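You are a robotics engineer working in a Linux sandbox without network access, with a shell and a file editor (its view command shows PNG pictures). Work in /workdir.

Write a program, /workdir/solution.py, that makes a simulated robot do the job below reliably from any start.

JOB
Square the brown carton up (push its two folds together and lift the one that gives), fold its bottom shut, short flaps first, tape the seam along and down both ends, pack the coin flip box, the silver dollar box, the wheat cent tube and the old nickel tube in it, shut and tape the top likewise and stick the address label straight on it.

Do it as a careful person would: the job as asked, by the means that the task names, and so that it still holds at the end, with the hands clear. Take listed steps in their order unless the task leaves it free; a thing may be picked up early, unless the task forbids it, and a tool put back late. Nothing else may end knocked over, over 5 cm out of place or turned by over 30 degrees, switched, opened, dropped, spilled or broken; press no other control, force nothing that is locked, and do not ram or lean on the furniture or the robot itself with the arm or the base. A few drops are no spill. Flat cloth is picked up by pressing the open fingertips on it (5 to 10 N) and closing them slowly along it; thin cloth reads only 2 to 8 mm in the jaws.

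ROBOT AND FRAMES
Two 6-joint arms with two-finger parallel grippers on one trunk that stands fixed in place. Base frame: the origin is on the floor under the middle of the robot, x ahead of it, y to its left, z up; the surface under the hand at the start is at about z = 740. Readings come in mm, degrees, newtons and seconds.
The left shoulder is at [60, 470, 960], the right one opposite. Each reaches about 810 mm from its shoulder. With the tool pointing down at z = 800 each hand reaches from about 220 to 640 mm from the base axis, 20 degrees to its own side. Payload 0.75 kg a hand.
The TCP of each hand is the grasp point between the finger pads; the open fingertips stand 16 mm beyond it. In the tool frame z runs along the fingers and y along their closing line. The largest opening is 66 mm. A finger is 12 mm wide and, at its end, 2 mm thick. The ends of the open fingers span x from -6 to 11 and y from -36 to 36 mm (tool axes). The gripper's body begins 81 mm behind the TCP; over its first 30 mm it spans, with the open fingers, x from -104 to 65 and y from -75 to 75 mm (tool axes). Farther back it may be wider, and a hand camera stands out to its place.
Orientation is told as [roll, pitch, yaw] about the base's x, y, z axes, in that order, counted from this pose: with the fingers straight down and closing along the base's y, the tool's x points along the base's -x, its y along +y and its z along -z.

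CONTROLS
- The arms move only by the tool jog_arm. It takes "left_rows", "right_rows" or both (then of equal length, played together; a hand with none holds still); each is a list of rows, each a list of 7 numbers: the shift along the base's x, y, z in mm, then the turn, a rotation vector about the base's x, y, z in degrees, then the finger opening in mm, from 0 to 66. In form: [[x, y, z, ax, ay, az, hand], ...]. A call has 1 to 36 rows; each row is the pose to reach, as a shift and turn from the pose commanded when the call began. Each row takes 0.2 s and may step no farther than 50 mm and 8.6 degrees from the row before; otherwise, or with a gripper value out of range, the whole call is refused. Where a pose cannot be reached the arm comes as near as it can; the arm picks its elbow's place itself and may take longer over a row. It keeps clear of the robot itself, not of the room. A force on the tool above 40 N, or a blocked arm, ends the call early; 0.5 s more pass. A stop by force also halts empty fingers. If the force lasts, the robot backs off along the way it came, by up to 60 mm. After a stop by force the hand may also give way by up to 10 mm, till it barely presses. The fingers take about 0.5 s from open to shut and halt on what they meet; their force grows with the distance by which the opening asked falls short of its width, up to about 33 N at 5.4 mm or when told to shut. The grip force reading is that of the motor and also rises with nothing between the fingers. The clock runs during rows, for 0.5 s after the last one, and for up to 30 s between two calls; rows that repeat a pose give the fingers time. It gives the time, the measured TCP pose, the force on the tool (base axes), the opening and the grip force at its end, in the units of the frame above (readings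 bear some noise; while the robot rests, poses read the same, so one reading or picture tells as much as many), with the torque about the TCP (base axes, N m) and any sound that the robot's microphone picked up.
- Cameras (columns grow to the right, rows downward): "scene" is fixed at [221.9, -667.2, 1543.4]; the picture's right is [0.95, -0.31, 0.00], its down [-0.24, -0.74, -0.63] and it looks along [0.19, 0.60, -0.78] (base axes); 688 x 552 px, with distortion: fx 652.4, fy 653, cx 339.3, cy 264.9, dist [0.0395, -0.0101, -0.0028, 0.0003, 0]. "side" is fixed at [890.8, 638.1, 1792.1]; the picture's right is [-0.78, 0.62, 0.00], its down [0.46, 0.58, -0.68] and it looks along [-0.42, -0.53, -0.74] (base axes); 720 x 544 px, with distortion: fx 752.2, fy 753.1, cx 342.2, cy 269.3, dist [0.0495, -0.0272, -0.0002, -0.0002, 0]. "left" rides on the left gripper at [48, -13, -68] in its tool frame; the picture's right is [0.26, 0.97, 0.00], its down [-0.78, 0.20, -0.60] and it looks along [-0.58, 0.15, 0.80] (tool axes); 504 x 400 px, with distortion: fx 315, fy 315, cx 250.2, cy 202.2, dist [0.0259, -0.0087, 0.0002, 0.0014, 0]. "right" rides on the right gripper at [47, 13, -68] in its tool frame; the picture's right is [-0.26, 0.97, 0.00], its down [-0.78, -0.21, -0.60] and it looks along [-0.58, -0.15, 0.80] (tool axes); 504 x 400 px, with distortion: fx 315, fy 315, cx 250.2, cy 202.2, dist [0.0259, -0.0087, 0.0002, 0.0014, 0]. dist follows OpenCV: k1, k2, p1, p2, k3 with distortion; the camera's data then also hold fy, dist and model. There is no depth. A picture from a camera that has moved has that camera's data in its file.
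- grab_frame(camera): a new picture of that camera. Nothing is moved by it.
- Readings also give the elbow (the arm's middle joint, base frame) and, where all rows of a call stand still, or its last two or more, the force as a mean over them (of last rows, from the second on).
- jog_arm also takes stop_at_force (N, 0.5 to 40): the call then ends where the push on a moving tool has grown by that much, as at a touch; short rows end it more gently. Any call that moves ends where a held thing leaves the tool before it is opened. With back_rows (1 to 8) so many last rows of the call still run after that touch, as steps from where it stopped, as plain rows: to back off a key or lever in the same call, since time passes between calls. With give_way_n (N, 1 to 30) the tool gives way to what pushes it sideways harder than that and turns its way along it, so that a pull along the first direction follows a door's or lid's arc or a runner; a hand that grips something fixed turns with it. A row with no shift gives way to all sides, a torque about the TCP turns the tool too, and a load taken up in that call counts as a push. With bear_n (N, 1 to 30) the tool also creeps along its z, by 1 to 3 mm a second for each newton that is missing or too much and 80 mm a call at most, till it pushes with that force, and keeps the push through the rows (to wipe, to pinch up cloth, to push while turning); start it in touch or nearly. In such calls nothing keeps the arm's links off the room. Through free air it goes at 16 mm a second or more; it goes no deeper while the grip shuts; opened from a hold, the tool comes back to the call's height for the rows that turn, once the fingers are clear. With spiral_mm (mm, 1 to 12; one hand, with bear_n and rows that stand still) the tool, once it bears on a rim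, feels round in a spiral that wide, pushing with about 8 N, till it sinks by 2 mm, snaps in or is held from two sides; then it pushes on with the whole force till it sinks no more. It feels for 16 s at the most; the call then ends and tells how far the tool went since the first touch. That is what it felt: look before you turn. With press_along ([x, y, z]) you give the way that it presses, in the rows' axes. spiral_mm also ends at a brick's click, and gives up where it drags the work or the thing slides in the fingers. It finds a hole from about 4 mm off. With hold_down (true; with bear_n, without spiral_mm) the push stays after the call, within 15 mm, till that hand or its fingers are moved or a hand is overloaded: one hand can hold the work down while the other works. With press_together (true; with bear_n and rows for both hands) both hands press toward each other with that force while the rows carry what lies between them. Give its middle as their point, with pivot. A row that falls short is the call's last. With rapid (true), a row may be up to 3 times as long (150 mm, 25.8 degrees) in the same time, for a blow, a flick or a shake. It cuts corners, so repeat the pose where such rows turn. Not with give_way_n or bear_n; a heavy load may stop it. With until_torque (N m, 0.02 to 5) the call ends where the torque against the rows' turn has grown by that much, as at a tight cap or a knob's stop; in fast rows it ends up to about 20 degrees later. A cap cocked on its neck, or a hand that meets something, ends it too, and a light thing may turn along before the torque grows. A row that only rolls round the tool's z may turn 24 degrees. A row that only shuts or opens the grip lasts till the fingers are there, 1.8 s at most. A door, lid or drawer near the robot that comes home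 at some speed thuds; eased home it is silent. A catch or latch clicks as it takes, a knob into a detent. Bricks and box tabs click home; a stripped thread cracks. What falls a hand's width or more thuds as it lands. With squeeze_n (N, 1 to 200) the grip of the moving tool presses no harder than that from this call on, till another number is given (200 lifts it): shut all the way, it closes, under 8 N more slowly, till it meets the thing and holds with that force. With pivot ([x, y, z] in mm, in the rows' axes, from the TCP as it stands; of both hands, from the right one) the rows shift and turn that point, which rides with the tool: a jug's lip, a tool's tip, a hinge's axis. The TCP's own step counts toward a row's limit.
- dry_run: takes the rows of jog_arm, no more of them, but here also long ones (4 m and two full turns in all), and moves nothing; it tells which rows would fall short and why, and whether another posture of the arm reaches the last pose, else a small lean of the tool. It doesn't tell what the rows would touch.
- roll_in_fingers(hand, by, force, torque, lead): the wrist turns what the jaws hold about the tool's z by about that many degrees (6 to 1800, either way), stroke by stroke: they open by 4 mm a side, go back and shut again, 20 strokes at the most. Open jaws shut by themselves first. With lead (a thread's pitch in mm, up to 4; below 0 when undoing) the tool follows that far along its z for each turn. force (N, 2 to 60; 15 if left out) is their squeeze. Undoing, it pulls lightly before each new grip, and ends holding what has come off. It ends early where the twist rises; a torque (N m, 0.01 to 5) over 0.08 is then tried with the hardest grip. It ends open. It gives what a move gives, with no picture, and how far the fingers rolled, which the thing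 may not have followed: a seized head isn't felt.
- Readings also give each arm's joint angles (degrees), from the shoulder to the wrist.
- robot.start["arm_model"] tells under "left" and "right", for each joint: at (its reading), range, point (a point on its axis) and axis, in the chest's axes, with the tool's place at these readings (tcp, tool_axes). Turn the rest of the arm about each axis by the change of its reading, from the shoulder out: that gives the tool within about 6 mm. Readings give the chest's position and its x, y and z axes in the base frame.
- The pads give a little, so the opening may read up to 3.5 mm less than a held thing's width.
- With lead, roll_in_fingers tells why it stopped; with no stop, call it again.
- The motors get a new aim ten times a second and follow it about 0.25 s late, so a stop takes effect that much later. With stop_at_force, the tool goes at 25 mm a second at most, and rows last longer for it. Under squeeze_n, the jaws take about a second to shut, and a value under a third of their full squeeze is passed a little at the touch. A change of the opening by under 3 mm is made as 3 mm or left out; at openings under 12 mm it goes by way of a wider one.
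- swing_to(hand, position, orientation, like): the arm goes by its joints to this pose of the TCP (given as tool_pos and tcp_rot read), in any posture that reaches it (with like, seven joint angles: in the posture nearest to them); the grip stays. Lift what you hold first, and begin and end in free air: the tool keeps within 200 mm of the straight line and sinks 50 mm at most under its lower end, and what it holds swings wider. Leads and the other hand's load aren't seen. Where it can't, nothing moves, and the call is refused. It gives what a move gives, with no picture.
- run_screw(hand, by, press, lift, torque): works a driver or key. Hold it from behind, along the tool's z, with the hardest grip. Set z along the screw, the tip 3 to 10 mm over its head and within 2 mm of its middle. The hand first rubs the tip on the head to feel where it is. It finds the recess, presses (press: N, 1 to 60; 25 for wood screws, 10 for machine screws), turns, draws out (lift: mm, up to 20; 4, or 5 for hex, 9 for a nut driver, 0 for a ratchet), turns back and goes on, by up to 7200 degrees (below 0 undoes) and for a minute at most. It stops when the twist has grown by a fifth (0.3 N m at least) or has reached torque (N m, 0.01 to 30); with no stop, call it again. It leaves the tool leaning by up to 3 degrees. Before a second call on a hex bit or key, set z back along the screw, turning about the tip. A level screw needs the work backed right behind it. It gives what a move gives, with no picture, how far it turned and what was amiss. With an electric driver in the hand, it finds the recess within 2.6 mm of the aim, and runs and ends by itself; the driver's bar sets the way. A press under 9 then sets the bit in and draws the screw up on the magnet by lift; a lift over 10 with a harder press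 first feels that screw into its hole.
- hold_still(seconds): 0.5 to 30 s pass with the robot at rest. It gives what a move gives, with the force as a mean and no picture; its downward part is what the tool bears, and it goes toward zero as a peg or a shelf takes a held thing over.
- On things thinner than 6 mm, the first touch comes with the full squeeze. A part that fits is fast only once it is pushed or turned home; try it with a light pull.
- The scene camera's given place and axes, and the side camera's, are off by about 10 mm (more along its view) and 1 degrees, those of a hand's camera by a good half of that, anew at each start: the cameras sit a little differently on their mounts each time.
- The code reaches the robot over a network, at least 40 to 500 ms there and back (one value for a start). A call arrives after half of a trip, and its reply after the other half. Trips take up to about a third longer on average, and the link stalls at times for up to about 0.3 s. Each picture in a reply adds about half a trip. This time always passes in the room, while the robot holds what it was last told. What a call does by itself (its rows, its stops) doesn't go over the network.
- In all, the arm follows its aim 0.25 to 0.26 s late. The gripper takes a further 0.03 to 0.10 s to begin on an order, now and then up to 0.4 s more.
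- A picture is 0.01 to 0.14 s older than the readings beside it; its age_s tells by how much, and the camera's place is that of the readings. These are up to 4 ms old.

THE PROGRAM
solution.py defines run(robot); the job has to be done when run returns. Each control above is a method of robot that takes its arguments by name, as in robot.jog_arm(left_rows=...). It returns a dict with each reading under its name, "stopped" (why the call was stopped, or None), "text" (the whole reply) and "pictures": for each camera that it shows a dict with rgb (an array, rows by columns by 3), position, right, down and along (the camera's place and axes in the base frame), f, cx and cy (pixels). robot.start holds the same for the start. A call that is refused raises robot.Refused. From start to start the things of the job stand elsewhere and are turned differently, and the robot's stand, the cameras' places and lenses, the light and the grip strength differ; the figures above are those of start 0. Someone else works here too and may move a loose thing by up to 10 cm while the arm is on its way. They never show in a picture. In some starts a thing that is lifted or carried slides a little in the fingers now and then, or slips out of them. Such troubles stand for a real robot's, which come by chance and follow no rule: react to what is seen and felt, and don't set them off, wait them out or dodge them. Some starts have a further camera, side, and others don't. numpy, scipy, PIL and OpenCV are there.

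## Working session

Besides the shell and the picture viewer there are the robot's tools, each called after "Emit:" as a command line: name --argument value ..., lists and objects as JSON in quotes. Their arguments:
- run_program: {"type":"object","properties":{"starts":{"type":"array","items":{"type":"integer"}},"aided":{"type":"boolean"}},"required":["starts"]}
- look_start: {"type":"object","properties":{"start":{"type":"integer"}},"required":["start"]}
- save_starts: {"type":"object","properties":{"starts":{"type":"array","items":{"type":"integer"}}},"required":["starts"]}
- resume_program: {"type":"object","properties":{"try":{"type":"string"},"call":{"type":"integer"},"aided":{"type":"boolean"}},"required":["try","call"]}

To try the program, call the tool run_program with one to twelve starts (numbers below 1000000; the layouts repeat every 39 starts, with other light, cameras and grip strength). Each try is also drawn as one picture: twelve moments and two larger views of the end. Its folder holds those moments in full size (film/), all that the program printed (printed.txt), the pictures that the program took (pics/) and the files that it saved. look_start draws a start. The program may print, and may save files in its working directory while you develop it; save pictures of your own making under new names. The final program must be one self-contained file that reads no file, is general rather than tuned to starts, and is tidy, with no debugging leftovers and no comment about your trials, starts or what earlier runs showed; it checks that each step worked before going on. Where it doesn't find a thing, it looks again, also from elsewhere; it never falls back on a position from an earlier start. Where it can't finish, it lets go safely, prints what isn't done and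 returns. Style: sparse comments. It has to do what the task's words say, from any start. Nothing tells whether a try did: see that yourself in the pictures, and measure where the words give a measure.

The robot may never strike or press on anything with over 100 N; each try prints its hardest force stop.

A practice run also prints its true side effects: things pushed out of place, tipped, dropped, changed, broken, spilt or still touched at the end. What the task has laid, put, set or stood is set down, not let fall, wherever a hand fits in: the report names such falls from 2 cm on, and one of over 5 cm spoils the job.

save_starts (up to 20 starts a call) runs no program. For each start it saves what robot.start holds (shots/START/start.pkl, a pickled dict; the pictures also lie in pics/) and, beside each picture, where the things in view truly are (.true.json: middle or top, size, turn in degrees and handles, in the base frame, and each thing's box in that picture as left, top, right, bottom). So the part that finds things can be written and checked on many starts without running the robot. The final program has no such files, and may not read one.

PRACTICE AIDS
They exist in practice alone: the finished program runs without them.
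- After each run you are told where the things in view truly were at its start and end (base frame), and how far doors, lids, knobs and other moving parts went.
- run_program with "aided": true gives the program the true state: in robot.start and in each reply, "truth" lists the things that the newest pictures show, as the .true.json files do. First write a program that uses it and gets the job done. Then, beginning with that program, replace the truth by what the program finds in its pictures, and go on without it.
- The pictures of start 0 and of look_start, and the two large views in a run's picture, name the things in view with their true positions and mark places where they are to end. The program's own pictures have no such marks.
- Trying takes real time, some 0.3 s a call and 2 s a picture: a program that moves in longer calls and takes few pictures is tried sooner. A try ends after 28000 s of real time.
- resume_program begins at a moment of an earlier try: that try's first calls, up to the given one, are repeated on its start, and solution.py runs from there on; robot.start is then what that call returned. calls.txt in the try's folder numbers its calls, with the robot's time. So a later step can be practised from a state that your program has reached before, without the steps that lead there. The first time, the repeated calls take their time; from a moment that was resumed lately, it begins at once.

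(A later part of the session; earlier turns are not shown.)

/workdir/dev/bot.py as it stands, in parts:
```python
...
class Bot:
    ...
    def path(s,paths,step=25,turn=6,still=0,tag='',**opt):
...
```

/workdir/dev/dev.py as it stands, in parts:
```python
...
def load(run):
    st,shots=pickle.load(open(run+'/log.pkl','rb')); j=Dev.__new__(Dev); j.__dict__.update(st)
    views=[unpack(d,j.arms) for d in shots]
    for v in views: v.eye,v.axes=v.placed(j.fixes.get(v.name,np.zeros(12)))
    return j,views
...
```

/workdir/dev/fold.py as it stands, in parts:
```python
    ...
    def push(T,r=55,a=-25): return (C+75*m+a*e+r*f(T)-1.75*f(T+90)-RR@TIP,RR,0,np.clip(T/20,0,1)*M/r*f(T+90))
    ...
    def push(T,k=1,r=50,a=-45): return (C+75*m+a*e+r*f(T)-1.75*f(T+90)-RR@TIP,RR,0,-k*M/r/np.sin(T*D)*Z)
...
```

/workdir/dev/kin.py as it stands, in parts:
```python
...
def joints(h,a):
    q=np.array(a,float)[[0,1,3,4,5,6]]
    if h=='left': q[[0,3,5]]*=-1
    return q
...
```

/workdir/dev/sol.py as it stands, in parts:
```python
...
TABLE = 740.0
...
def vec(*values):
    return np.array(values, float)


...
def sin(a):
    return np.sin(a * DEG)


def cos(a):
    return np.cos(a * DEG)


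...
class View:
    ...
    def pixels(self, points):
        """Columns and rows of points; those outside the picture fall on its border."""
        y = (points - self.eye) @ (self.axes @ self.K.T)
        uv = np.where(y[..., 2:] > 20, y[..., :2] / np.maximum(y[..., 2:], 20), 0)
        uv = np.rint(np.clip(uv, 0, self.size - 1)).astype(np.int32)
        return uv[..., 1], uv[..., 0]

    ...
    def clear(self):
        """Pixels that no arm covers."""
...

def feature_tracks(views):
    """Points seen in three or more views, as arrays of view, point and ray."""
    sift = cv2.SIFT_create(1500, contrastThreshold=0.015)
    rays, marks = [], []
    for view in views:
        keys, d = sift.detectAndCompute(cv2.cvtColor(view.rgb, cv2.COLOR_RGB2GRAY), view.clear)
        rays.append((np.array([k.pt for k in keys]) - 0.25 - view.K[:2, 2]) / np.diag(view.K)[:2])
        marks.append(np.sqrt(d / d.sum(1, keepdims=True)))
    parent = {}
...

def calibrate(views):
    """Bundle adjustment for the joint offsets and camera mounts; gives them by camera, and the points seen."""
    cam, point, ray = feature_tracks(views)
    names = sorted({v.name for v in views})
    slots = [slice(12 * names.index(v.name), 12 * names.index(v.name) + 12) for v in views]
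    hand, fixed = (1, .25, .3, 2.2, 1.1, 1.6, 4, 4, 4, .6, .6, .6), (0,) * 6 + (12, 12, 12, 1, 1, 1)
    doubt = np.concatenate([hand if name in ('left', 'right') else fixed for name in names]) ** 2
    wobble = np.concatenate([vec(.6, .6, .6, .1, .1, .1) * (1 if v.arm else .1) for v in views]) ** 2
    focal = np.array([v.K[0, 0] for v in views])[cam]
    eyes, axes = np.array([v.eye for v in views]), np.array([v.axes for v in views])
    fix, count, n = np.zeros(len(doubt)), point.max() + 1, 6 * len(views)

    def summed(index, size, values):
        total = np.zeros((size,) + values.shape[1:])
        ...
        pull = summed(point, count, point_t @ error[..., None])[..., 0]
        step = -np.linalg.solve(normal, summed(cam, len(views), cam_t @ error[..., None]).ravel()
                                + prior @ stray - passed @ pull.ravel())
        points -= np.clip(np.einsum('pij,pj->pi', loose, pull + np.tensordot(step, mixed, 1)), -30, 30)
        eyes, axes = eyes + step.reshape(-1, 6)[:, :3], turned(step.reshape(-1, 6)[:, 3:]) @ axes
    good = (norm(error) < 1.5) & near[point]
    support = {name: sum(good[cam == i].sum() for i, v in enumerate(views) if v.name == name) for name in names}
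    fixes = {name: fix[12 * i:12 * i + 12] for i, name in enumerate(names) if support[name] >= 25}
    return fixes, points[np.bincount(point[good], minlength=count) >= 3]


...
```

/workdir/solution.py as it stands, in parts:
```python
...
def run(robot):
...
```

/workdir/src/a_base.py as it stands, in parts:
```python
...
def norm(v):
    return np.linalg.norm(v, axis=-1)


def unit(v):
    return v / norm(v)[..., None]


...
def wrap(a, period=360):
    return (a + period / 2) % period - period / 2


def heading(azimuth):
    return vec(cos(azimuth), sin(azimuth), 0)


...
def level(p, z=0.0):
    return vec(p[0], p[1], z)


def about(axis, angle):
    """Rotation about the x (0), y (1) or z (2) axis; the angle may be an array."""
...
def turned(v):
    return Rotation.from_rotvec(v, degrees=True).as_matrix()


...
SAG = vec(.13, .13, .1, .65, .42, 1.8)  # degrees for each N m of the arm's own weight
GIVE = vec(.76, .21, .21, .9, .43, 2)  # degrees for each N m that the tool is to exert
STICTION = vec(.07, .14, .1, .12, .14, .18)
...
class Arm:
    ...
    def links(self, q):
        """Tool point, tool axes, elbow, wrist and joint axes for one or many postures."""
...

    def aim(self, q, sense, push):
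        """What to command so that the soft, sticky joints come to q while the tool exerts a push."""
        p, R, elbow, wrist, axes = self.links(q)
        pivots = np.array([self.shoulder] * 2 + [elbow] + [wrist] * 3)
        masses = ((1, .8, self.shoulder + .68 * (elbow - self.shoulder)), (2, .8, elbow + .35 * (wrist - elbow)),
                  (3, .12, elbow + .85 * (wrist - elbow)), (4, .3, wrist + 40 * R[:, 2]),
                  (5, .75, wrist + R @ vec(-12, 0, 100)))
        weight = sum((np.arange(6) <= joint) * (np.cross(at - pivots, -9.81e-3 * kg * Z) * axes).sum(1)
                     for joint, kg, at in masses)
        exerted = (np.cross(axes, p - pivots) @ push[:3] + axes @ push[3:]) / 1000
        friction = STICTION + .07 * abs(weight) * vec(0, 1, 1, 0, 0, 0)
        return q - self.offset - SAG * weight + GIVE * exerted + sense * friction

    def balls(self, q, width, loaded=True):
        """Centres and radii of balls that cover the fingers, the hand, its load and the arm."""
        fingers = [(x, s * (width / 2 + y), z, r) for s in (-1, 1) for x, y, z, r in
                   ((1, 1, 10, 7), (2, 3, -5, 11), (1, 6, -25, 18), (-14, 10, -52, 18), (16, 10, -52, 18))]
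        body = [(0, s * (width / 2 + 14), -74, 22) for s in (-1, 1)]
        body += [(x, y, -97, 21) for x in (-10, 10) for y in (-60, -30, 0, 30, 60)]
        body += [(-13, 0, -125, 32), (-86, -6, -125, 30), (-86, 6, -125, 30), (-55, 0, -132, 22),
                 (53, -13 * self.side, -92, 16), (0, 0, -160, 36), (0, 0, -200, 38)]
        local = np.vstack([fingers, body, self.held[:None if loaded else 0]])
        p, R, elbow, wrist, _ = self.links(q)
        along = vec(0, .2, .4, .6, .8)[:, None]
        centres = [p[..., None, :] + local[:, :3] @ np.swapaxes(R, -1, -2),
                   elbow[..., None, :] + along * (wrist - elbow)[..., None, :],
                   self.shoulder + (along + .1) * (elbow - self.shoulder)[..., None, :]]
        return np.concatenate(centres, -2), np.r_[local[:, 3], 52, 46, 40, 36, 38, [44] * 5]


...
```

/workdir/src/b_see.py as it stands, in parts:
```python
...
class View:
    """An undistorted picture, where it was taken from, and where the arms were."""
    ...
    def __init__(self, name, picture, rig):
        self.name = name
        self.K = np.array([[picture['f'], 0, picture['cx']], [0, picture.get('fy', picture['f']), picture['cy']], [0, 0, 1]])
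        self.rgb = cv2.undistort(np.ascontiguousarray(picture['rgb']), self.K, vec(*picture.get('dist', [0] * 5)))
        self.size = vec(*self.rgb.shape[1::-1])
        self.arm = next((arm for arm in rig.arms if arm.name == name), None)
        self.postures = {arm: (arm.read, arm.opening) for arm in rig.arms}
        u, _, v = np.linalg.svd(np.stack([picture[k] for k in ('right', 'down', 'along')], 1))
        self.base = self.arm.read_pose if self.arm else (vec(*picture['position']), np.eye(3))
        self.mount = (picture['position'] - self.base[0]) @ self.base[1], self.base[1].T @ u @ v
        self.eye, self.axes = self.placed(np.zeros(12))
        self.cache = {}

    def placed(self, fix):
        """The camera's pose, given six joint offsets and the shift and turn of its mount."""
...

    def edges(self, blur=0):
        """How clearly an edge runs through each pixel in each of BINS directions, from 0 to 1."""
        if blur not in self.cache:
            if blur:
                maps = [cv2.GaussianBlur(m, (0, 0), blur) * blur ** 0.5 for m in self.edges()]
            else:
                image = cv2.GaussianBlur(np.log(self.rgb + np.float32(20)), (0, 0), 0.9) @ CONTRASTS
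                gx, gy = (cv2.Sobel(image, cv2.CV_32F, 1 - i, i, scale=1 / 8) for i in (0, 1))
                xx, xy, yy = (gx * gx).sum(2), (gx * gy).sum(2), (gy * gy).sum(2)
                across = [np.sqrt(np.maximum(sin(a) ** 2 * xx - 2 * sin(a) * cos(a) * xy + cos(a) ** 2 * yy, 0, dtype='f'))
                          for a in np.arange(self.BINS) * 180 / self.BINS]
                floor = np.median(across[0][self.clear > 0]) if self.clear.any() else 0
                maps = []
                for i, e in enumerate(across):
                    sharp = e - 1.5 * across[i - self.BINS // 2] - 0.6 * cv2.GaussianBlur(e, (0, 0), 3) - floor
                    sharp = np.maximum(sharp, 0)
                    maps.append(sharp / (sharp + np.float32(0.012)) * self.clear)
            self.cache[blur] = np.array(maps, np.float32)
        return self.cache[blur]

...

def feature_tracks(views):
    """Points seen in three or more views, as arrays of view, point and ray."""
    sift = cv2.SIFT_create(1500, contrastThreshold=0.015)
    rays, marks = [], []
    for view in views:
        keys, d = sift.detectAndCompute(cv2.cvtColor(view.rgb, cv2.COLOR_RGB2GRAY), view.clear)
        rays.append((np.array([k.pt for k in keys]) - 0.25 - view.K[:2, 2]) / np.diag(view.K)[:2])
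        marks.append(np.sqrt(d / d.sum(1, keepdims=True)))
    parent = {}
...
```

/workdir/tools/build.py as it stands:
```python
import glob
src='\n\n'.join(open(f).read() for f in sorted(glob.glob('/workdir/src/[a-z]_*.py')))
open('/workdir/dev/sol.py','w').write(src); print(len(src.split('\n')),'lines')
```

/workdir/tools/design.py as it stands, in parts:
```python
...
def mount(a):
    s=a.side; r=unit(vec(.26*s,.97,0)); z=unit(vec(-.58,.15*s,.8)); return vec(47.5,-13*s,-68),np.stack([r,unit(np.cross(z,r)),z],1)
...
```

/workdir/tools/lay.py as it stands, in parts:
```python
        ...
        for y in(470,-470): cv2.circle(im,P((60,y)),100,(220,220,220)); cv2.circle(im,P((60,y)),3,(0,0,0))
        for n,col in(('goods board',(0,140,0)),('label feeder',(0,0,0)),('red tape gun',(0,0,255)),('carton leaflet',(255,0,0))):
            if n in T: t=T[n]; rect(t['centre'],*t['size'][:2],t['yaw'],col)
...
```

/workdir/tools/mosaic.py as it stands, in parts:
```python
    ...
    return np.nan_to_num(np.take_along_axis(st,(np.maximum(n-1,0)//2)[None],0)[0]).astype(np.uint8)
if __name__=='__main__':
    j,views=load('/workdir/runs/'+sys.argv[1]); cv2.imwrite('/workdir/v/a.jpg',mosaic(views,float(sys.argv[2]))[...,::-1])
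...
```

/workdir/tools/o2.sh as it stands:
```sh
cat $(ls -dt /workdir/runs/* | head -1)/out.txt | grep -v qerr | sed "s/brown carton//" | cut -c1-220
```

```bash
cd /workdir; sh tools/o2.sh
```

```text
pressed [ 533. -236. -101.] tip [ 518.1 -309.6  751.6] goal [ 518.7 -309.6  751. ] turn [-0.2 -0.1 -0. ] [-0.7, 0.5, 13.8]
-40x [ 498. -238. -102.] tip [ 479.2 -310.6  751.6] goal [ 478.7 -309.6  751. ] turn [-0.2 -0.1 -0.4] [7.0, 1.9, 4.7]
-80x [ 461. -221. -101.] tip [ 438.2 -292.9  752. ] goal [ 438.7 -289.6  751. ] turn [-0.3  0.1 -0.9] [6.8, 1.5, 3.7]
+20deg [ 461. -220.  -98.] tip [ 435.  -288.   751.9] goal [ 438.7 -289.6  751. ] turn [-0.1  0.1 -0.2] [0.2, 2.5, 2.9]
-20deg 4N [ 463. -220.  -99.] tip [ 438.1 -290.3  753.1] goal [ 438.7 -289.6  751. ] turn [-0.  -0.3  0. ] [-3.7, -1.7, 1.4]
+30y 4N [ 467. -193. -101.] tip [ 438.2 -260.3  751.6] goal [ 438.7 -259.6  751. ] turn [-0.2  0.   0.1] [-4.5, -4.7, 7.5]
up [ 466. -193. -101.] tip [ 437.3 -260.2  810.1] goal [ 438.7 -259.6  811. ] turn [-0.1 -0.1  0.1] [0.2, 0.0, -3.6]
```

```bash
cd /workdir; cat > /tmp/c.py <<'E'
import sys; sys.path.insert(0,'/workdir/dev')
import os; os.chdir('/tmp')
from dev import *
ims=[]
for run in('067_start0','067_start1','067_start18'):
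    j,views=load('/workdir/runs/'+run); T=j.truth
    g=np.stack(np.meshgrid(np.arange(350,600,10.),np.arange(-600,300,10.),[740.]),-1).reshape(-1,3)
    for cam in('scene','left','right','side'):
        vs=[v for v in views if v.name==cam]
        def samp(P): return np.vstack([v.rgb[v.pixels(P)][v.clear[v.pixels(P)]>0] for v in vs]).astype(float)
        wood=np.median(samp(g),0); o=[]
        for n,sz in(('coin flip box',(30,24)),('silver dollar box',(22,22)),('wheat cent tube',(7,25)),('old nickel tube',(7,25)),('address label',(34,50)),('goods board',(100,75)),('brown carton',(100,45))):
            t=T[n]; P=np.stack(np.meshgrid(np.linspace(-1,1,9)*sz[0],np.linspace(-1,1,9)*sz[1],[0.]),-1).reshape(-1,3)@about(2,t['yaw']).T+level(t['centre'],t['foot_top_z'][1])
            s=samp(P); o.append((np.median(s,0)/wood*100).astype(int) if len(s) else None)
        print(run[4:],cam,wood,*o)
    t=T['red tape gun']; c=np.array(t['handles'][0])+about(2,t['yaw'])@vec(100,0,0)
    best=sorted([v for v in views if v.clear[v.pixels(c)]],key=lambda v:norm(v.eye-c))[:3]
    for v in best:
        r,cc=v.pixels(c); k=170*v.K[0,0]/norm(v.eye-c); ims.append(cv2.resize(cv2.getRectSubPix(v.rgb,(int(2*k),int(2*k)),(float(cc),float(r))),(420,420)))
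cv2.imwrite('/workdir/v/a.jpg',np.vstack([np.hstack(ims[i:i+3]) for i in(0,3,6)])[...,::-1])
E
python3 /tmp/c.py
```

```text
start0 scene [213. 165. 115.] [114 133  93] [ 61  49 118] [105  77  96] [ 62  92 160] [115 147 209] [46 64 74] [96 93 93]
start0 left [210. 160. 110.] [116 146 128] [ 78  81 145] [114  87 114] [ 67 102 181] [115 150 218] [38 57 70] [97 97 97]
start0 right [218. 163. 110.] [114 136 100] [ 73  65 130] [110  99 115] [ 70  98 170] [113 144 210] [ 70  82 100] [99 98 99]
start0 side [233. 179. 123.] [109 138 100] [ 64  53 125] [106  89 115] [ 70 106 182] [109 141 206] [42 60 69] [100  99 100]
start1 scene [180. 138.  95.] [130 136  70] [ 60  45 120] [124  92 113] [ 65 103 185] [136 179 258] [42 60 69] [96 95 93]
start1 left [186. 142.  96.] [132 152 113] [ 66  54 131] [124  89 115] [ 73 111 202] [131 174 254] [50 65 78] [100  99  98]
start1 right [185. 136.  91.] [131 138  72] [ 80  74 132] [126 105 134] [ 80 115 196] [136 182 262] [60 72 94] [101 100  98]
start1 side [184. 133.  83.] [134 144  85] [ 80  81 162] [129 100 131] [ 75 112 206] [137 186 280] [42 63 77] [100  99 100]
start18 scene [174. 127.  84.] [138 152  76] [ 59  42 129] [122  77  95] [ 55  92 195] [145 198 294] [48 66 85] [103 104 105]
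start18 left [184. 130.  83.] [136 162  91] [ 73  66 148] [131  76  93] [ 62 103 215] [138 195 293] [44 65 80] [104 106 107]
start18 right [176. 124.  82.] [134 146  85] [ 65  57 125] [117  67  76] [ 65 100 194] [141 193 276] [ 59  75 102] [102 104 103]
start18 side [169. 123.  80.] [143 153  72] [ 63  49 131] [128  85 106] [ 59  98 196] [143 190 278] [49 67 78] [102 102 102]
```

View /workdir/v/a.jpg

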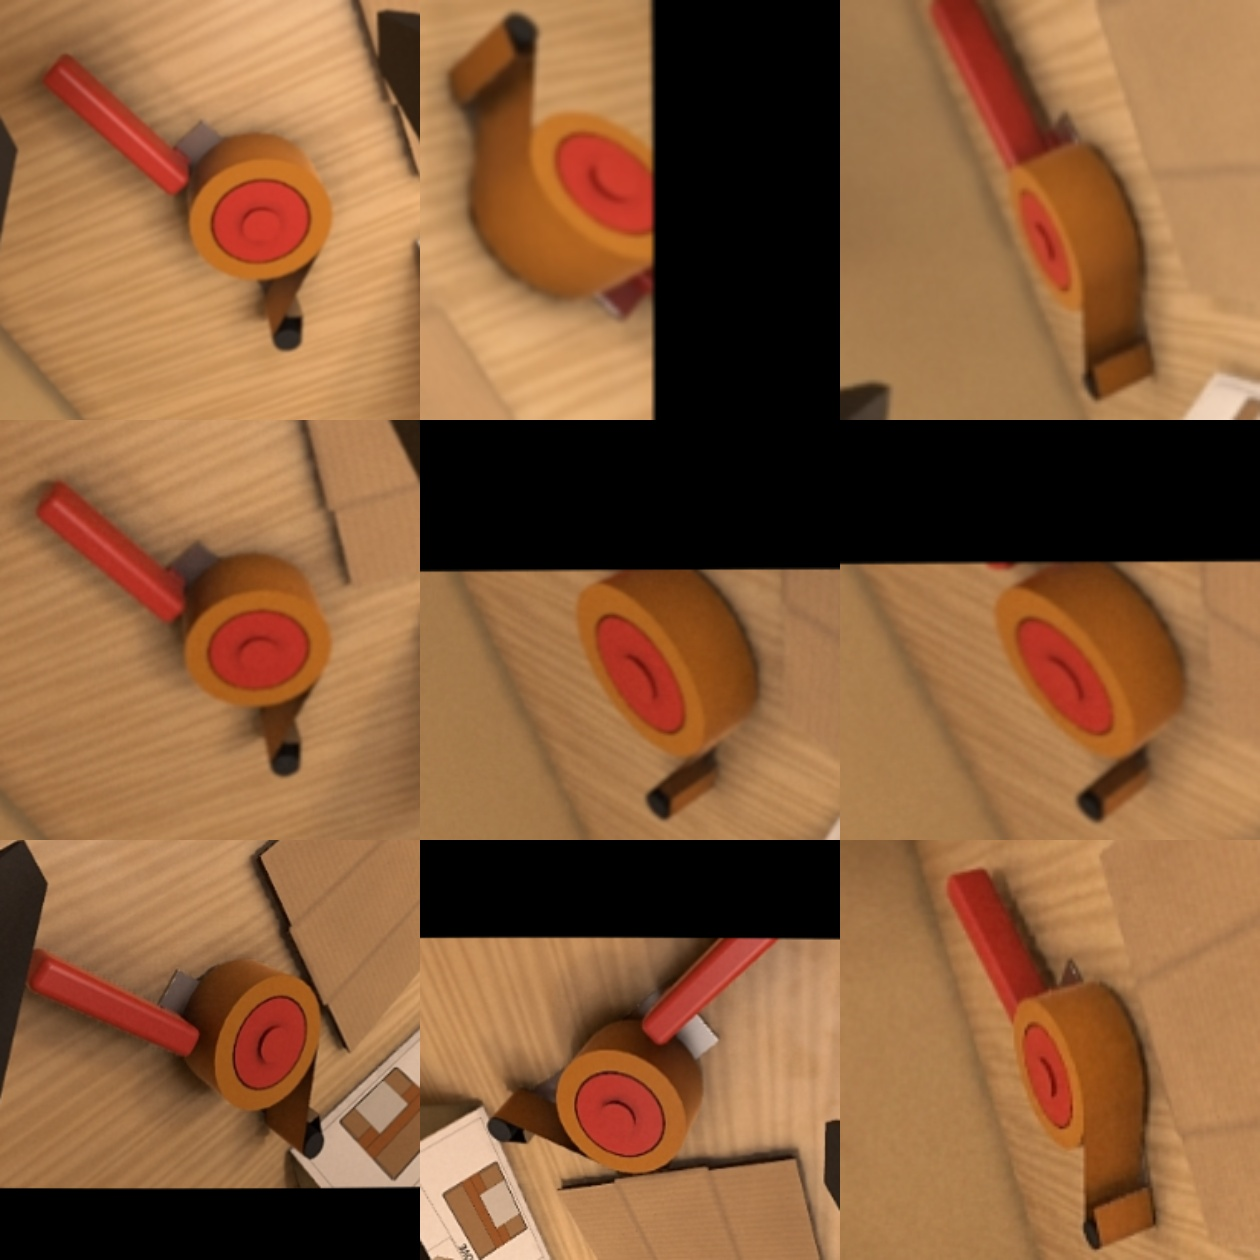

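```bash
cd /workdir; python3 - <<'E'
s=open('src/b_see.py').read()
a=s.index('    def edges(self'); b=s.index('def feature_tracks')
s=s[:a]+'''    def edges(self, blur):
        """How much more clearly than usual an edge runs through each pixel, in each of BINS directions."""
        if blur not in self.cache:
            if blur:
                maps = [cv2.GaussianBlur(m.astype(np.float32), (0, 0), blur) * blur ** 0.5 for m in self.edges(0)]
            else:
                image = cv2.GaussianBlur(np.log(self.rgb + np.float32(20)), (0, 0), 0.9) @ CONTRASTS
                gx, gy = (cv2.Sobel(image, cv2.CV_32F, 1 - i, i, scale=1 / 8) for i in (0, 1))
                xx, xy, yy = (gx * gx).sum(2), (gx * gy).sum(2), (gy * gy).sum(2)
                normals = [(float(sin(a)), float(cos(a))) for a in np.arange(self.BINS) * 180 / self.BINS]
                across = [np.sqrt(np.maximum(s * s * xx - 2 * s * c * xy + c * c * yy, 0)) for s, c in normals]
                grain, maps = np.median(across[0]), []
                for i, e in enumerate(across):
                    sharp = np.maximum(e - 1.5 * across[i - self.BINS // 2] - 0.6 * cv2.GaussianBlur(e, (0, 0), 3)
                                       - 0.5 * grain, 0)
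                    sharp = 100 * sharp / (sharp + 0.008)
                    maps.append((sharp - cv2.blur(sharp, (25, 25)) - 2) * self.clear)
            self.cache[blur] = np.clip(np.rint(maps), -127, 127).astype(np.int8)
        return self.cache[blur]

    def colour(self, name, blur):
        """How much of a colour there is round each pixel, from -25 to 75."""
        if (name, blur) not in self.cache:
            smooth = cv2.GaussianBlur(self.rgb, (0, 0), 0.8) / self.wood.astype(np.float32)
            mask = (COLOURS[name](*np.moveaxis(smooth, 2, 0)) * np.float32(100) - 25) * self.clear
            self.cache[name, blur] = cv2.GaussianBlur(mask, (0, 0), blur + 0.5).astype(np.int8)
        return self.cache[name, blur]


FINGER_OUTLINE = (((-7, 9), (-1, 3), 17), ((-13, 15), (-1, 9), -10), ((-31, 33), (-1, 23), -50))
CONTRASTS = np.array([[.33, 1, .5], [.34, -1, .5], [.33, 0, -1]], np.float32)
# Red, green and blue are taken relative to those of the table.
COLOURS = {'yellow': lambda r, g, b: (g > 1.15 * b) & (g > 0.97 * r) & (g > 0.55),
           'purple': lambda r, g, b: (b > 1.6 * g) & (r > 0.97 * g) & (b > 0.5),
           'blue': lambda r, g, b: (b > 2.25 * r) & (b > 1.5 * g) & (g > 1.15 * r) & (b > 0.6),
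           'red': lambda r, g, b: (r > 1.4 * g) & (b > 0.85 * g) & (b < 1.9 * g) & (r > 0.45),
           'orange': lambda r, g, b: (r > 1.15 * g) & (b < 0.75 * g) & (r > 0.35),
           'white': lambda r, g, b: (b > 1.3 * r) & (r > 0.75) & (g > r),
           'green': lambda r, g, b: (g > 1.15 * r) & (b < 1.35 * g) & (g < 0.95),
           'black': lambda r, g, b: (r < 0.55) & (g < 0.65)}


'''+s[b:]
s=s.replace("        self.cache = {}\n\n    def placed","        self.wood = vec(190, 145, 100)\n        self.cache = {}\n\n    def placed")
open('src/b_see.py','w').write(s)
E
cat > src/c_fit.py <<'E'
# ---------------------------------------------------------------- shapes

# Dots are points on edges with the edge's direction, plates a corner and two sides, spots points by colour.
Part = namedtuple('Part', 'dots plates spots', defaults=(np.zeros((0, 3, 3)), {}))


def line(*corners, pitch=12):
    dots = []
    for a, b in zip(np.array(corners, float), corners[1:]):
        n = max(2, round(norm(b - a) / pitch))
        dots += [(a + (k + 0.5) / n * (b - a), unit(b - a)) for k in range(n)]
    return np.array(dots)


def outline(x, y, z, pitch=12):
    return line(*[(x[i], y[j], z) for i, j in ((0, 0), (1, 0), (1, 1), (0, 1), (0, 0))], pitch=pitch)


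def circle(centre, radius, count):
    return np.array([(centre + radius * heading(a), heading(a + 90)) for a in np.arange(count) * 360 / count])


def lattice(*ranges):
    return np.stack(np.meshgrid(*ranges, indexing='ij'), -1).reshape(-1, len(ranges)).astype(float)


def cuboid(x, y, z, pitch=10):
    low, high = np.transpose([x, y, z]).astype(float)
    sides = np.diag(high - low)
    plates = [(corner, s * sides[i - 1], s * sides[i - 2]) for i in range(3) for corner, s in ((low, 1), (high, -1))]
    uprights = [line((a, b, z[0]), (a, b, z[1]), pitch=pitch) for a in x for b in y]
    return Part(np.vstack([outline(x, y, h, pitch) for h in z] + uprights), np.array(plates))


def lying(part, height=TABLE):
    """The shape of a part that rests on something; its pose is x, y, azimuth and, if given, height."""
    return lambda pose: [(part, np.c_[pose[:, :2], pose[:, 3] if pose.shape[1] > 3 else np.full(len(pose), height)],
                          about(2, pose[:, 2]))]


def evidence(views, shape, poses, blur, rough=False):
    """For each pose and each dot or spot of a shape: the support summed over the views, and how many see it."""
    points, ways, plates, colours = [], [], [], []
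    for part, p, R in shape(poses):
        dots = part.dots[::4 if rough else 1]
        turn = np.swapaxes(R, 1, 2)
        points.append(p[:, None] + dots[:, 0] @ turn)
        ways.append(dots[:, 1] @ turn)
        plates.append(part.plates @ turn[:, None] + vec(1, 0, 0)[:, None] * p[:, None, None])
        colours += [(name, p[:, None] + spots @ turn) for name, spots in part.spots.items()]
    points = np.concatenate(points + [spots for _, spots in colours], 1, dtype=np.float32)
    ways, plates = np.concatenate(ways, 1, dtype=np.float32), np.concatenate(plates, 1, dtype=np.float32)
    opaque = plates.shape[1] and not rough
    if opaque:
        normal = unit(np.cross(plates[:, :, 1], plates[:, :, 2]))
        gauge = np.concatenate([plates[:, :, 1:] / norm(plates[:, :, 1:])[..., None] ** 2, normal[:, :, None]], 2)
        origin = (gauge @ plates[:, :, 0, :, None])
        a, b, h = np.moveaxis(gauge @ np.swapaxes(points, 1, 2)[:, None] - origin, 2, 0)
    support, seen = np.zeros((2,) + points.shape[:2], np.float32)
    n = ways.shape[1]
    for view in views:
        rows, columns = view.pixels(points)
        shown = view.clear[rows, columns]
        if not shown.any():
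            continue
        if opaque:
            ea, eb, eh = np.moveaxis(gauge @ view.eye.astype(np.float32)[:, None] - origin, 2, 0)
            t = h / (h - eh + 1e-6)
            shown = shown * ~((t > 0) & (t < 1) & (abs(h) > 2.2) & (abs(a + t * (ea - a) - 0.5) < 0.51)
                              & (abs(b + t * (eb - b) - 0.5) < 0.51)).any(1)
        d = ways @ (view.axes @ view.K.T).astype(np.float32)
        angle = np.arctan2(d[..., 1] - rows[:, :n] * d[..., 2], d[..., 0] - columns[:, :n] * d[..., 2])
        bins = np.rint(angle * View.BINS / np.pi).astype(int) % View.BINS
        values, first = [view.edges(blur)[bins, rows[:, :n], columns[:, :n]]], n
        for name, spots in colours:
            span = slice(first, first + spots.shape[1])
            values.append(view.colour(name, blur)[rows[:, span], columns[:, span]])
            first = span.stop
        support += np.hstack(values) * shown
        seen += shown
    return support, seen


def scores(views, shape, poses, blur, rough=False):
    chunks = np.array_split(poses, len(poses) // (4000 if rough else 150) + 1)
    return np.concatenate([evidence(views, shape, chunk, blur, rough)[0].sum(1) for chunk in chunks])


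def refine(views, shape, pose, spread, blurs=(4, 2, 2, 1, 1, 1, 1)):
    """Climbs to the pose near the given one that the views support best."""
    chance = np.random.default_rng(0)
    mean = pose
    for i, blur in enumerate(blurs):
        steps = chance.normal(size=(120, len(pose))) * (chance.random((120, len(pose))) < 0.6)
        tried = np.vstack([pose, mean, pose + steps * spread * 0.65 ** i])
        score = scores(views, shape, tried, blur)
        order = np.argsort(-score)
        pose, mean = tried[order[0]], tried[order[:6]].mean(0)
    return pose, score.max()


Found = namedtuple('Found', 'pose score match')


def search(views, shape, grid, spread, keep=3):
    """The best pose of a shape, from the most promising ones of a grid; match is its mean support."""
    score, found = scores(views, shape, grid, 4, rough=True), []
    for _ in range(keep):
        seed = grid[score.argmax()]
        found.append(refine(views, shape, seed, vec(*spread)))
        score[(abs(grid - seed) <= 3 * vec(*spread)).all(1)] = -np.inf
    pose, total = max(found, key=lambda f: f[1])
    support, seen = evidence(views, shape, pose[None], 1)
    return Found(pose, total, support.sum() / max(seen.sum(), seen.size / 2))


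def coloured(part, **spots):
    return part._replace(spots={name: np.array(points, float) for name, points in spots.items()})


def flat_carton():
    def at(u, v):
        return u, v, min(12.5, 12.5 + (u + 35) * 0.035)
    edges = [line(at(-185, v), at(-35, v), at(185, v)) for v in (-123, -48, 48, 123)]
    edges += [line(at(u, -123), at(u, 123)) for u in (-184, 184)]
    edges += [line(at(u, 52 * s), at(u, 123 * s), pitch=8) for u in (-38, -32) for s in (-1, 1)]
    return Part(np.vstack(edges))


def tape_gun():
    """Its origin is the middle of the handle, x runs to the roll and z along the roll's axis."""
    handle = cuboid((-55, 73), (-10, 10), (-14, 14))
    hub = vec(128, 24, 25)
    rims = [circle(hub, 55, 28), circle(hub, 38, 24), circle(vec(233, -31.5, 25), 11, 6)]
    return coloured(handle._replace(dots=np.vstack([handle.dots] + rims)),
                    red=np.vstack([lattice(range(-45, 70, 12), [0], [14]), circle(hub, 26, 8)[:, 0]]),
                    orange=circle(hub, 47, 10)[:, 0], black=[(233, -31.5, 25)])


def label_feeder():
    """Its origin is under the middle of the label, x points into the feeder."""
    body = cuboid((-33, 85), (-60, 60), (0, 75), 20)
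    return coloured(body._replace(dots=np.vstack([body.dots, outline((-57, 57), (-38, 38), 75, 5)])),
                    white=lattice((-52, -25, 0, 25, 52), (-34, 34), [75]),
                    black=np.vstack([lattice((-20, 10, 40, 70), (-49, 49), [75]), lattice([70], (-20, 20), [75])]))


def parcel(colour, size):
    """A cuboid good on its underside; the tubes have their colour in a stripe along x."""
    x, y, z = size
    part = cuboid((-x / 2, x / 2), (-y / 2, y / 2), (0, z), 7)
    across = [0] if y < 30 < x else vec(-.36, 0, .36) * y
    return coloured(part, **{colour: lattice(np.linspace(-.4, .4, 12 // len(across)) * x, across, [z])})


def leaflet():
    def at(up, across):
        return up / 2, across, up * cos(30)
    return coloured(Part(line(at(0, -210), at(0, 210), at(306, 210), at(306, -210), at(0, -210), pitch=25)),
                    white=[at(up, s) for up in (10, 80, 150, 220, 296) for s in (-202, 202)]
                    + [at(up, s) for up in (8, 298) for s in range(-160, 161, 80)])


FLAT, GUN, FEEDER, LEAFLET = flat_carton(), tape_gun(), label_feeder(), leaflet()
BOARD = coloured(Part(outline((-109, 109), (-84, 84), 8)), green=outline((-100, 100), (-76, 76), 8, 30)[:, 0])
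TABLE_EDGE = Part(line((0, -600, 0), (0, 300, 0), pitch=8))
GOODS = {'old nickel tube': ('blue', (85, 28, 28)), 'wheat cent tube': ('red', (85, 28, 28)),
         'coin flip box': ('yellow', (70, 54, 40)), 'silver dollar box': ('purple', (54, 54, 26))}
E
python3 tools/build.py; cat > tools/tfind.py <<'E'
import sys; sys.path.insert(0,'/workdir/dev')
import os; os.chdir('/tmp')
from dev import *
ar=np.arange
def balance(views):
    g=lattice(ar(350,600,10),ar(-600,300,10),[740])
    for cam in {v.name for v in views}:
        vs=[v for v in views if v.name==cam]
        w=np.median(np.vstack([v.rgb[v.pixels(g)][v.clear[v.pixels(g)]>0] for v in vs]),0)
        for v in vs: v.wood=w
def draw(views,items,out,cols=4,n=8):
    ims=[]
    for v in views[:n]:
        im=cv2.resize(v.rgb,None,fx=1,fy=1).copy()
        for shape,pose in items:
            sup,seen=evidence([v],shape,pose[None],1); pts=np.vstack([p[0]+part.dots[:,0]@R[0].T for part,p,R in shape(pose[None])])
            for (r,c),s,k in zip(zip(*v.pixels(pts)),sup[0],seen[0]):
                if k: im[r-1:r+1,c-1:c+1]=(0,255,0) if s>10 else (0,0,255)
        ims.append(cv2.resize(im,(560,445),interpolation=cv2.INTER_AREA if im.shape[1]>560 else cv2.INTER_CUBIC))
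    ims+=[ims[0]*0]*(-len(ims)%cols)
    cv2.imwrite(out,np.vstack([np.hstack(ims[i:i+cols]) for i in range(0,len(ims),cols)])[...,::-1])
if __name__=='__main__':
  for run in sys.argv[1:]:
    j,views=load('/workdir/runs/'+run); T=j.truth; balance(views); t0=time.time()
    for v in views: v.edges(4)
    print(run,'edges',round(time.time()-t0,1)); items=[]
    def go(name,shape,grid,spread,true,per=360):
        t0=time.time(); f=search(views,shape,grid,spread); items.append((shape,f.pose))
        e=f.pose[:3]-true; e[2]=wrap(e[2],per); print(' ',name,f.pose,'err',e,'match %.0f'%f.match,'t %.1f'%(time.time()-t0))
    def tr(n,d=0,dyaw=0,key='centre'):
        if n not in T: return vec(0,0,0)
        t=T[n]; return vec(*(np.reshape(t[key],-1)+d*heading(t['yaw']+dyaw))[:2],t['yaw']+dyaw)
    go('flat',lying(FLAT),lattice(ar(320,620,10),ar(-420,20,10),ar(-135,-44,4)),(6,6,2),tr('brown carton',75))
    go('gun',lying(GUN,769),lattice(ar(220,620,14),ar(-800,-250,14),ar(-60,90,10)),(8,8,4),tr('red tape gun',key='handles'))
    go('feeder',lying(FEEDER),lattice(ar(420,760,10),ar(-100,400,10),ar(-60,61,10)),(6,6,4),tr('address label',0,90))
    go('board',lying(BOARD),lattice(ar(250,580,14),ar(-50,450,14),ar(0,180,8)),(8,8,4),tr('goods board'),180)
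    go('leaflet',lying(LEAFLET),lattice(ar(500,800,12),ar(-500,150,16),ar(-40,41,4)),(8,8,2),tr('carton leaflet',-95,90))
    go('edge',lying(TABLE_EDGE),lattice(ar(150,400,4),[0],ar(-8,8,.5)),(3,0,.4),vec(0,0,0))
    for n,(c,size) in GOODS.items():
        go(n,lying(parcel(c,size)),lattice(ar(220,600,12),ar(-100,480,12),ar(0,180,20),[748]),(6,6,7,2),tr(n,0,90*('tube' in n)),90 if 'silver' in n else 180)
  draw([views[i] for i in(0,1,2,3,7,9,12,18)],items,'/workdir/v/a.jpg')
E
python3 tools/tfind.py 067_start0 067_start18 067_start1
```

```text
845 lines
067_start0 edges 3.5
  flat [ 431.5 -244.8  -93.9] err [-5.3 -1.   0.1] match 17 t 7.5
  gun [ 374.3 -618.5   16.3] err [-4.7  2.5  0.3] match 37 t 5.8
  feeder [562.7  93.  -21. ] err [-1.3 -3.   0. ] match 39 t 5.4
  board [354.  201.3  78.5] err [-6.  -5.7 -0.5] match 20 t 2.7
  leaflet [ 617.2 -245.2   -2.9] err [-3.8 -1.5 -0.9] match 52 t 2.6
  edge [224.    0.   -0.3] err [224.    0.   -0.3] match 62 t 0.7
  old nickel tube [364.2 226.5 -12.6 746.8] err [ 0.2 -2.5 -1.6] match 34 t 2.2
  wheat cent tube [376.6 285.1 -11.5 747.2] err [ 0.6 -2.9 -0.5] match 22 t 1.8
  coin flip box [389.6 135.9  78.  747.8] err [-0.4 -2.1 -1. ] match 45 t 2.4
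  silver dollar box [299.4 154.9 -12.1 747.3] err [-0.6 -1.1 -1.1] match 43 t 2.1
067_start18 edges 3.3
  flat [482.7 -98.6 -81.2] err [-0.7  2.7  0.8] match 16 t 7.0
  gun [ 414.9 -459.6   33.4] err [2.9 4.4 1.4] match 40 t 6.0
  feeder [593.1 237.   -4.8] err [-1.9  3.   0.2] match 29 t 5.4
  board [403.6 257.3   1.5] err [ 2.6  5.3 -0.5] match 20 t 3.0
  leaflet [ 695.6 -153.3   -3.3] err [ 0.5  3.7 -0.3] match 51 t 2.9
  edge [276.    0.    0.2] err [276.    0.    0.2] match 53 t 0.8
  old nickel tube [378.1 252.1  92.5 743.6] err [-0.9  0.1  0.5] match 41 t 2.4
  wheat cent tube [318.1 249.3  91.6 745. ] err [-0.9 -0.7 -0.4] match 29 t 1.8
  coin flip box [460.7 298.4   2.7 744.7] err [-1.3  0.4  0.7] match 48 t 2.2
  silver dollar box [464.3 206.4 181.3 743.9] err [-0.7  0.4 -0.7] match 43 t 2.7
067_start1 edges 3.2
  flat [ 513.1 -311.8 -101.4] err [-5.5 -2.2 -0.4] match 17 t 7.4
  gun [ 460.4 -652.7   15.1] err [-7.6 -0.7  0.1] match 38 t 5.5
  feeder [660.1  83.5  -0.6] err [-0.9 -5.5 -0.6] match 39 t 4.8
  board [454.   71.7  76.5] err [-6.  -5.3 -0.5] match 20 t 2.6
  leaflet [ 675.9 -264.9   -5.3] err [-6.5 -5.2 -0.3] match 51 t 2.4
  edge [323.7   0.   -0.6] err [323.7   0.   -0.6] match 63 t 0.7
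  old nickel tube [453.   53.9 -13.3 747.2] err [-2.  -2.1 -0.3] match 36 t 2.2
  wheat cent tube [439.   -3.8 166.2 747.3] err [-2.  -1.8 -0.8] match 26 t 2.0
  coin flip box [430.8 145.5  75.7 747.9] err [-0.2 -2.5 -1.3] match 43 t 2.5
  silver dollar box [520.4 124.   76.2 746.5] err [-0.6 -3.  -0.8] match 36 t 2.0
```

View /workdir/v/a.jpg

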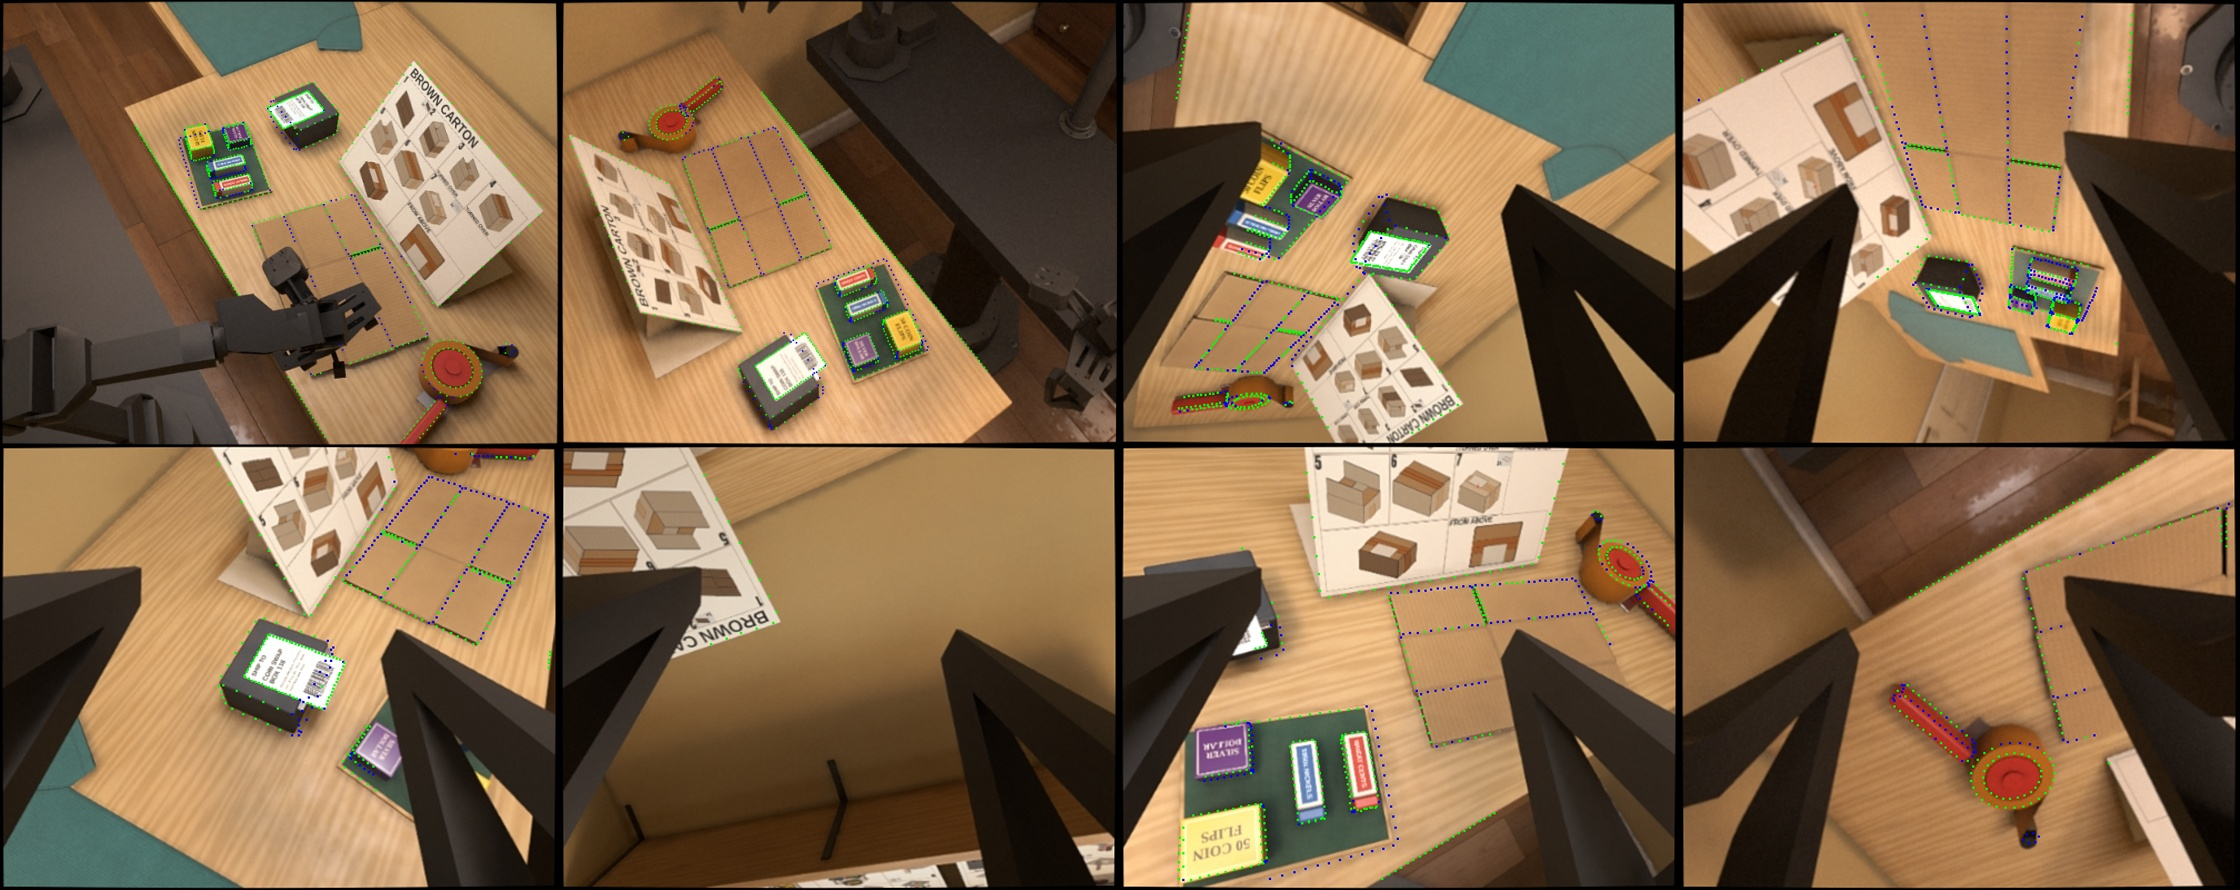

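```bash
cd /workdir; python3 - <<'E'
s=open('src/a_base.py').read()
a=s.index('    def aim('); b=s.index('    def balls(')
s=s[:a]+'''    def weight(self, q):
        """Torques of the arm's own weight on its joints."""
        _, R, elbow, wrist, axes = self.links(q)
        pivots = np.array([self.shoulder] * 2 + [elbow] + [wrist] * 3)
        masses = ((1, .8, self.shoulder + .68 * (elbow - self.shoulder)), (2, .8, elbow + .35 * (wrist - elbow)),
                  (3, .12, elbow + .85 * (wrist - elbow)), (4, .3, wrist + 40 * R[:, 2]),
                  (5, .75, wrist + R @ vec(-12, 0, 100)))
        return sum((np.arange(6) <= joint) * (np.cross(at - pivots, -9.81e-3 * kg * Z) * axes).sum(1)
                   for joint, kg, at in masses)

    def aim(self, q, sense, push):
        """What to command so that the soft, sticky joints come to q while the tool exerts a push."""
        p, _, elbow, wrist, axes = self.links(q)
        exerted = (np.cross(axes, p - np.array([self.shoulder] * 2 + [elbow] + [wrist] * 3)) @ push[:3]
                   + axes @ push[3:]) / 1000
        weight = self.weight(q)
        friction = STICTION + .07 * abs(weight) * vec(0, 1, 1, 0, 0, 0)
        return q - self.offset - SAG * weight + GIVE * exerted + sense * friction

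'''+s[b:]
open('src/a_base.py','w').write(s)
E
python3 tools/build.py; cat > /tmp/c.py <<'E'
import sys; sys.path.insert(0,'/workdir/dev')
import os; os.chdir('/tmp')
from dev import *
import inspect,textwrap
from scipy.optimize import least_squares
np.set_printoptions(precision=2)
def placed(self,fix):
    if self.arm:
        q=self.postures[self.arm][0]; w=self.arm.weight(q); p,R=self.arm.links(q+fix[:6]+fix[12:18]*w+fix[18:24]*np.tanh(w/.1))[:2]
    else: p,R=self.base
    return p+R@(self.mount[0]+fix[6:9]),R@turned(fix[9:12])@self.mount[1]
for run in('067_start0','067_start1','067_start18'):
    j,views=load('/workdir/runs/'+run)
    for v in views: v.eye,v.axes=v.placed(np.zeros(12))
    tr=list(feature_tracks(views)); old=View.placed; View.placed=placed
    for sag,lash in((0,0),(1,0),(0,1),(1,1)):
        src=inspect.getsource(calibrate).replace('12 *','24 *').replace('+ 12','+ 24').replace('eye(12)','eye(24)').replace('feature_tracks(views)','tr')
        src=src.replace("4, 4, 4, .6, .6, .6), (0,) * 6 + (12, 12, 12, 1, 1, 1)",f"4, 4, 4, .6, .6, .6)+tuple({sag}*vec(0,.05,.05,.3,.3,1))+tuple({lash}*vec(0,0,0,.2,.2,.2)), (0,) * 6 + (12, 12, 12, 1, 1, 1)+(0,)*12")
        src=src.replace("    return fixes,","    return fixes,stray@prior@stray,np.sqrt(np.mean((stray-slope@fix).reshape(-1,6)**2,0)),np.median(norm(error)),")
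        exec(src.replace('def calibrate','def cal2')); fx,chi,wob,me,pts=cal2(views)
        t=j.truth['address label']; lab=pts[norm(pts-t['centre'])<45]; t=j.truth['coin flip box']; ye=pts[norm(pts-t['centre']-20*Z)<22]
        print(run,sag,lash,'chi %.0f px %.2f'%(chi,me),wob,'label z %.1f yellow %.1f'%(np.median(lab[:,2])-815.2,np.median(ye[:,2])-788),len(lab),len(ye))
        if sag: print('    ',fx['left'][13:18],fx['right'][13:18],*((fx['left'][21:],fx['right'][21:]) if lash else ()))
    View.placed=old
E
python3 /tmp/c.py
```

```text
851 lines
067_start0 0 0 chi 47 px 0.29 [0.2  0.17 0.21 0.06 0.04 0.03] label z -1.7 yellow -0.4 31 16
067_start0 1 0 chi 35 px 0.29 [0.16 0.19 0.14 0.05 0.02 0.03] label z -0.6 yellow 0.5 31 16
     [ 0.01  0.    0.1  -0.12  0.02] [ 0.01  0.01 -0.27 -0.26 -0.36]
067_start0 0 1 chi 36 px 0.29 [0.18 0.22 0.17 0.04 0.03 0.03] label z -0.1 yellow 0.7 30 16
067_start0 1 1 chi 33 px 0.29 [0.16 0.21 0.15 0.04 0.03 0.02] label z -0.1 yellow 0.7 30 16
     [ 0.01  0.    0.03 -0.08  0.02] [ 0.01  0.01 -0.05 -0.21 -0.18] [ 0.03 -0.02 -0.  ] [-0.13 -0.04 -0.06]
067_start1 0 0 chi 128 px 0.32 [0.26 0.27 0.29 0.14 0.07 0.06] label z 0.3 yellow -0.4 42 12
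067_start1 1 0 chi 85 px 0.32 [0.23 0.23 0.17 0.1  0.05 0.05] label z 1.2 yellow 0.3 42 12
     [ 0.01 -0.02  0.41  0.13  0.02] [-0.   -0.02 -0.43 -0.33 -0.2 ]
067_start1 0 1 chi 81 px 0.32 [0.26 0.28 0.22 0.09 0.05 0.05] label z 1.3 yellow 0.3 42 12
067_start1 1 1 chi 77 px 0.32 [0.23 0.26 0.18 0.08 0.05 0.05] label z 1.4 yellow 0.4 41 12
     [ 0.01 -0.03  0.13 -0.1  -0.01] [-0.   -0.02 -0.11 -0.31 -0.12] [ 0.17  0.07 -0.01] [-0.19 -0.02 -0.05]
067_start18 0 0 chi 44 px 0.30 [0.11 0.18 0.2  0.04 0.03 0.02] label z -3.7 yellow -4.1 54 15
067_start18 1 0 chi 40 px 0.30 [0.12 0.17 0.19 0.03 0.02 0.02] label z -3.1 yellow -3.7 54 15
     [-0.    0.02 -0.18 -0.05  0.06] [ 0.   -0.   -0.01  0.06  0.23]
067_start18 0 1 chi 40 px 0.30 [0.13 0.17 0.2  0.03 0.02 0.02] label z -3.0 yellow -3.6 54 15
067_start18 1 1 chi 39 px 0.30 [0.13 0.17 0.19 0.03 0.02 0.02] label z -2.9 yellow -3.5 54 15
     [-0.    0.02 -0.07  0.04  0.03] [ 0.   -0.   -0.    0.05  0.07] [-0.08 -0.03  0.01] [-0.01  0.    0.03]
```

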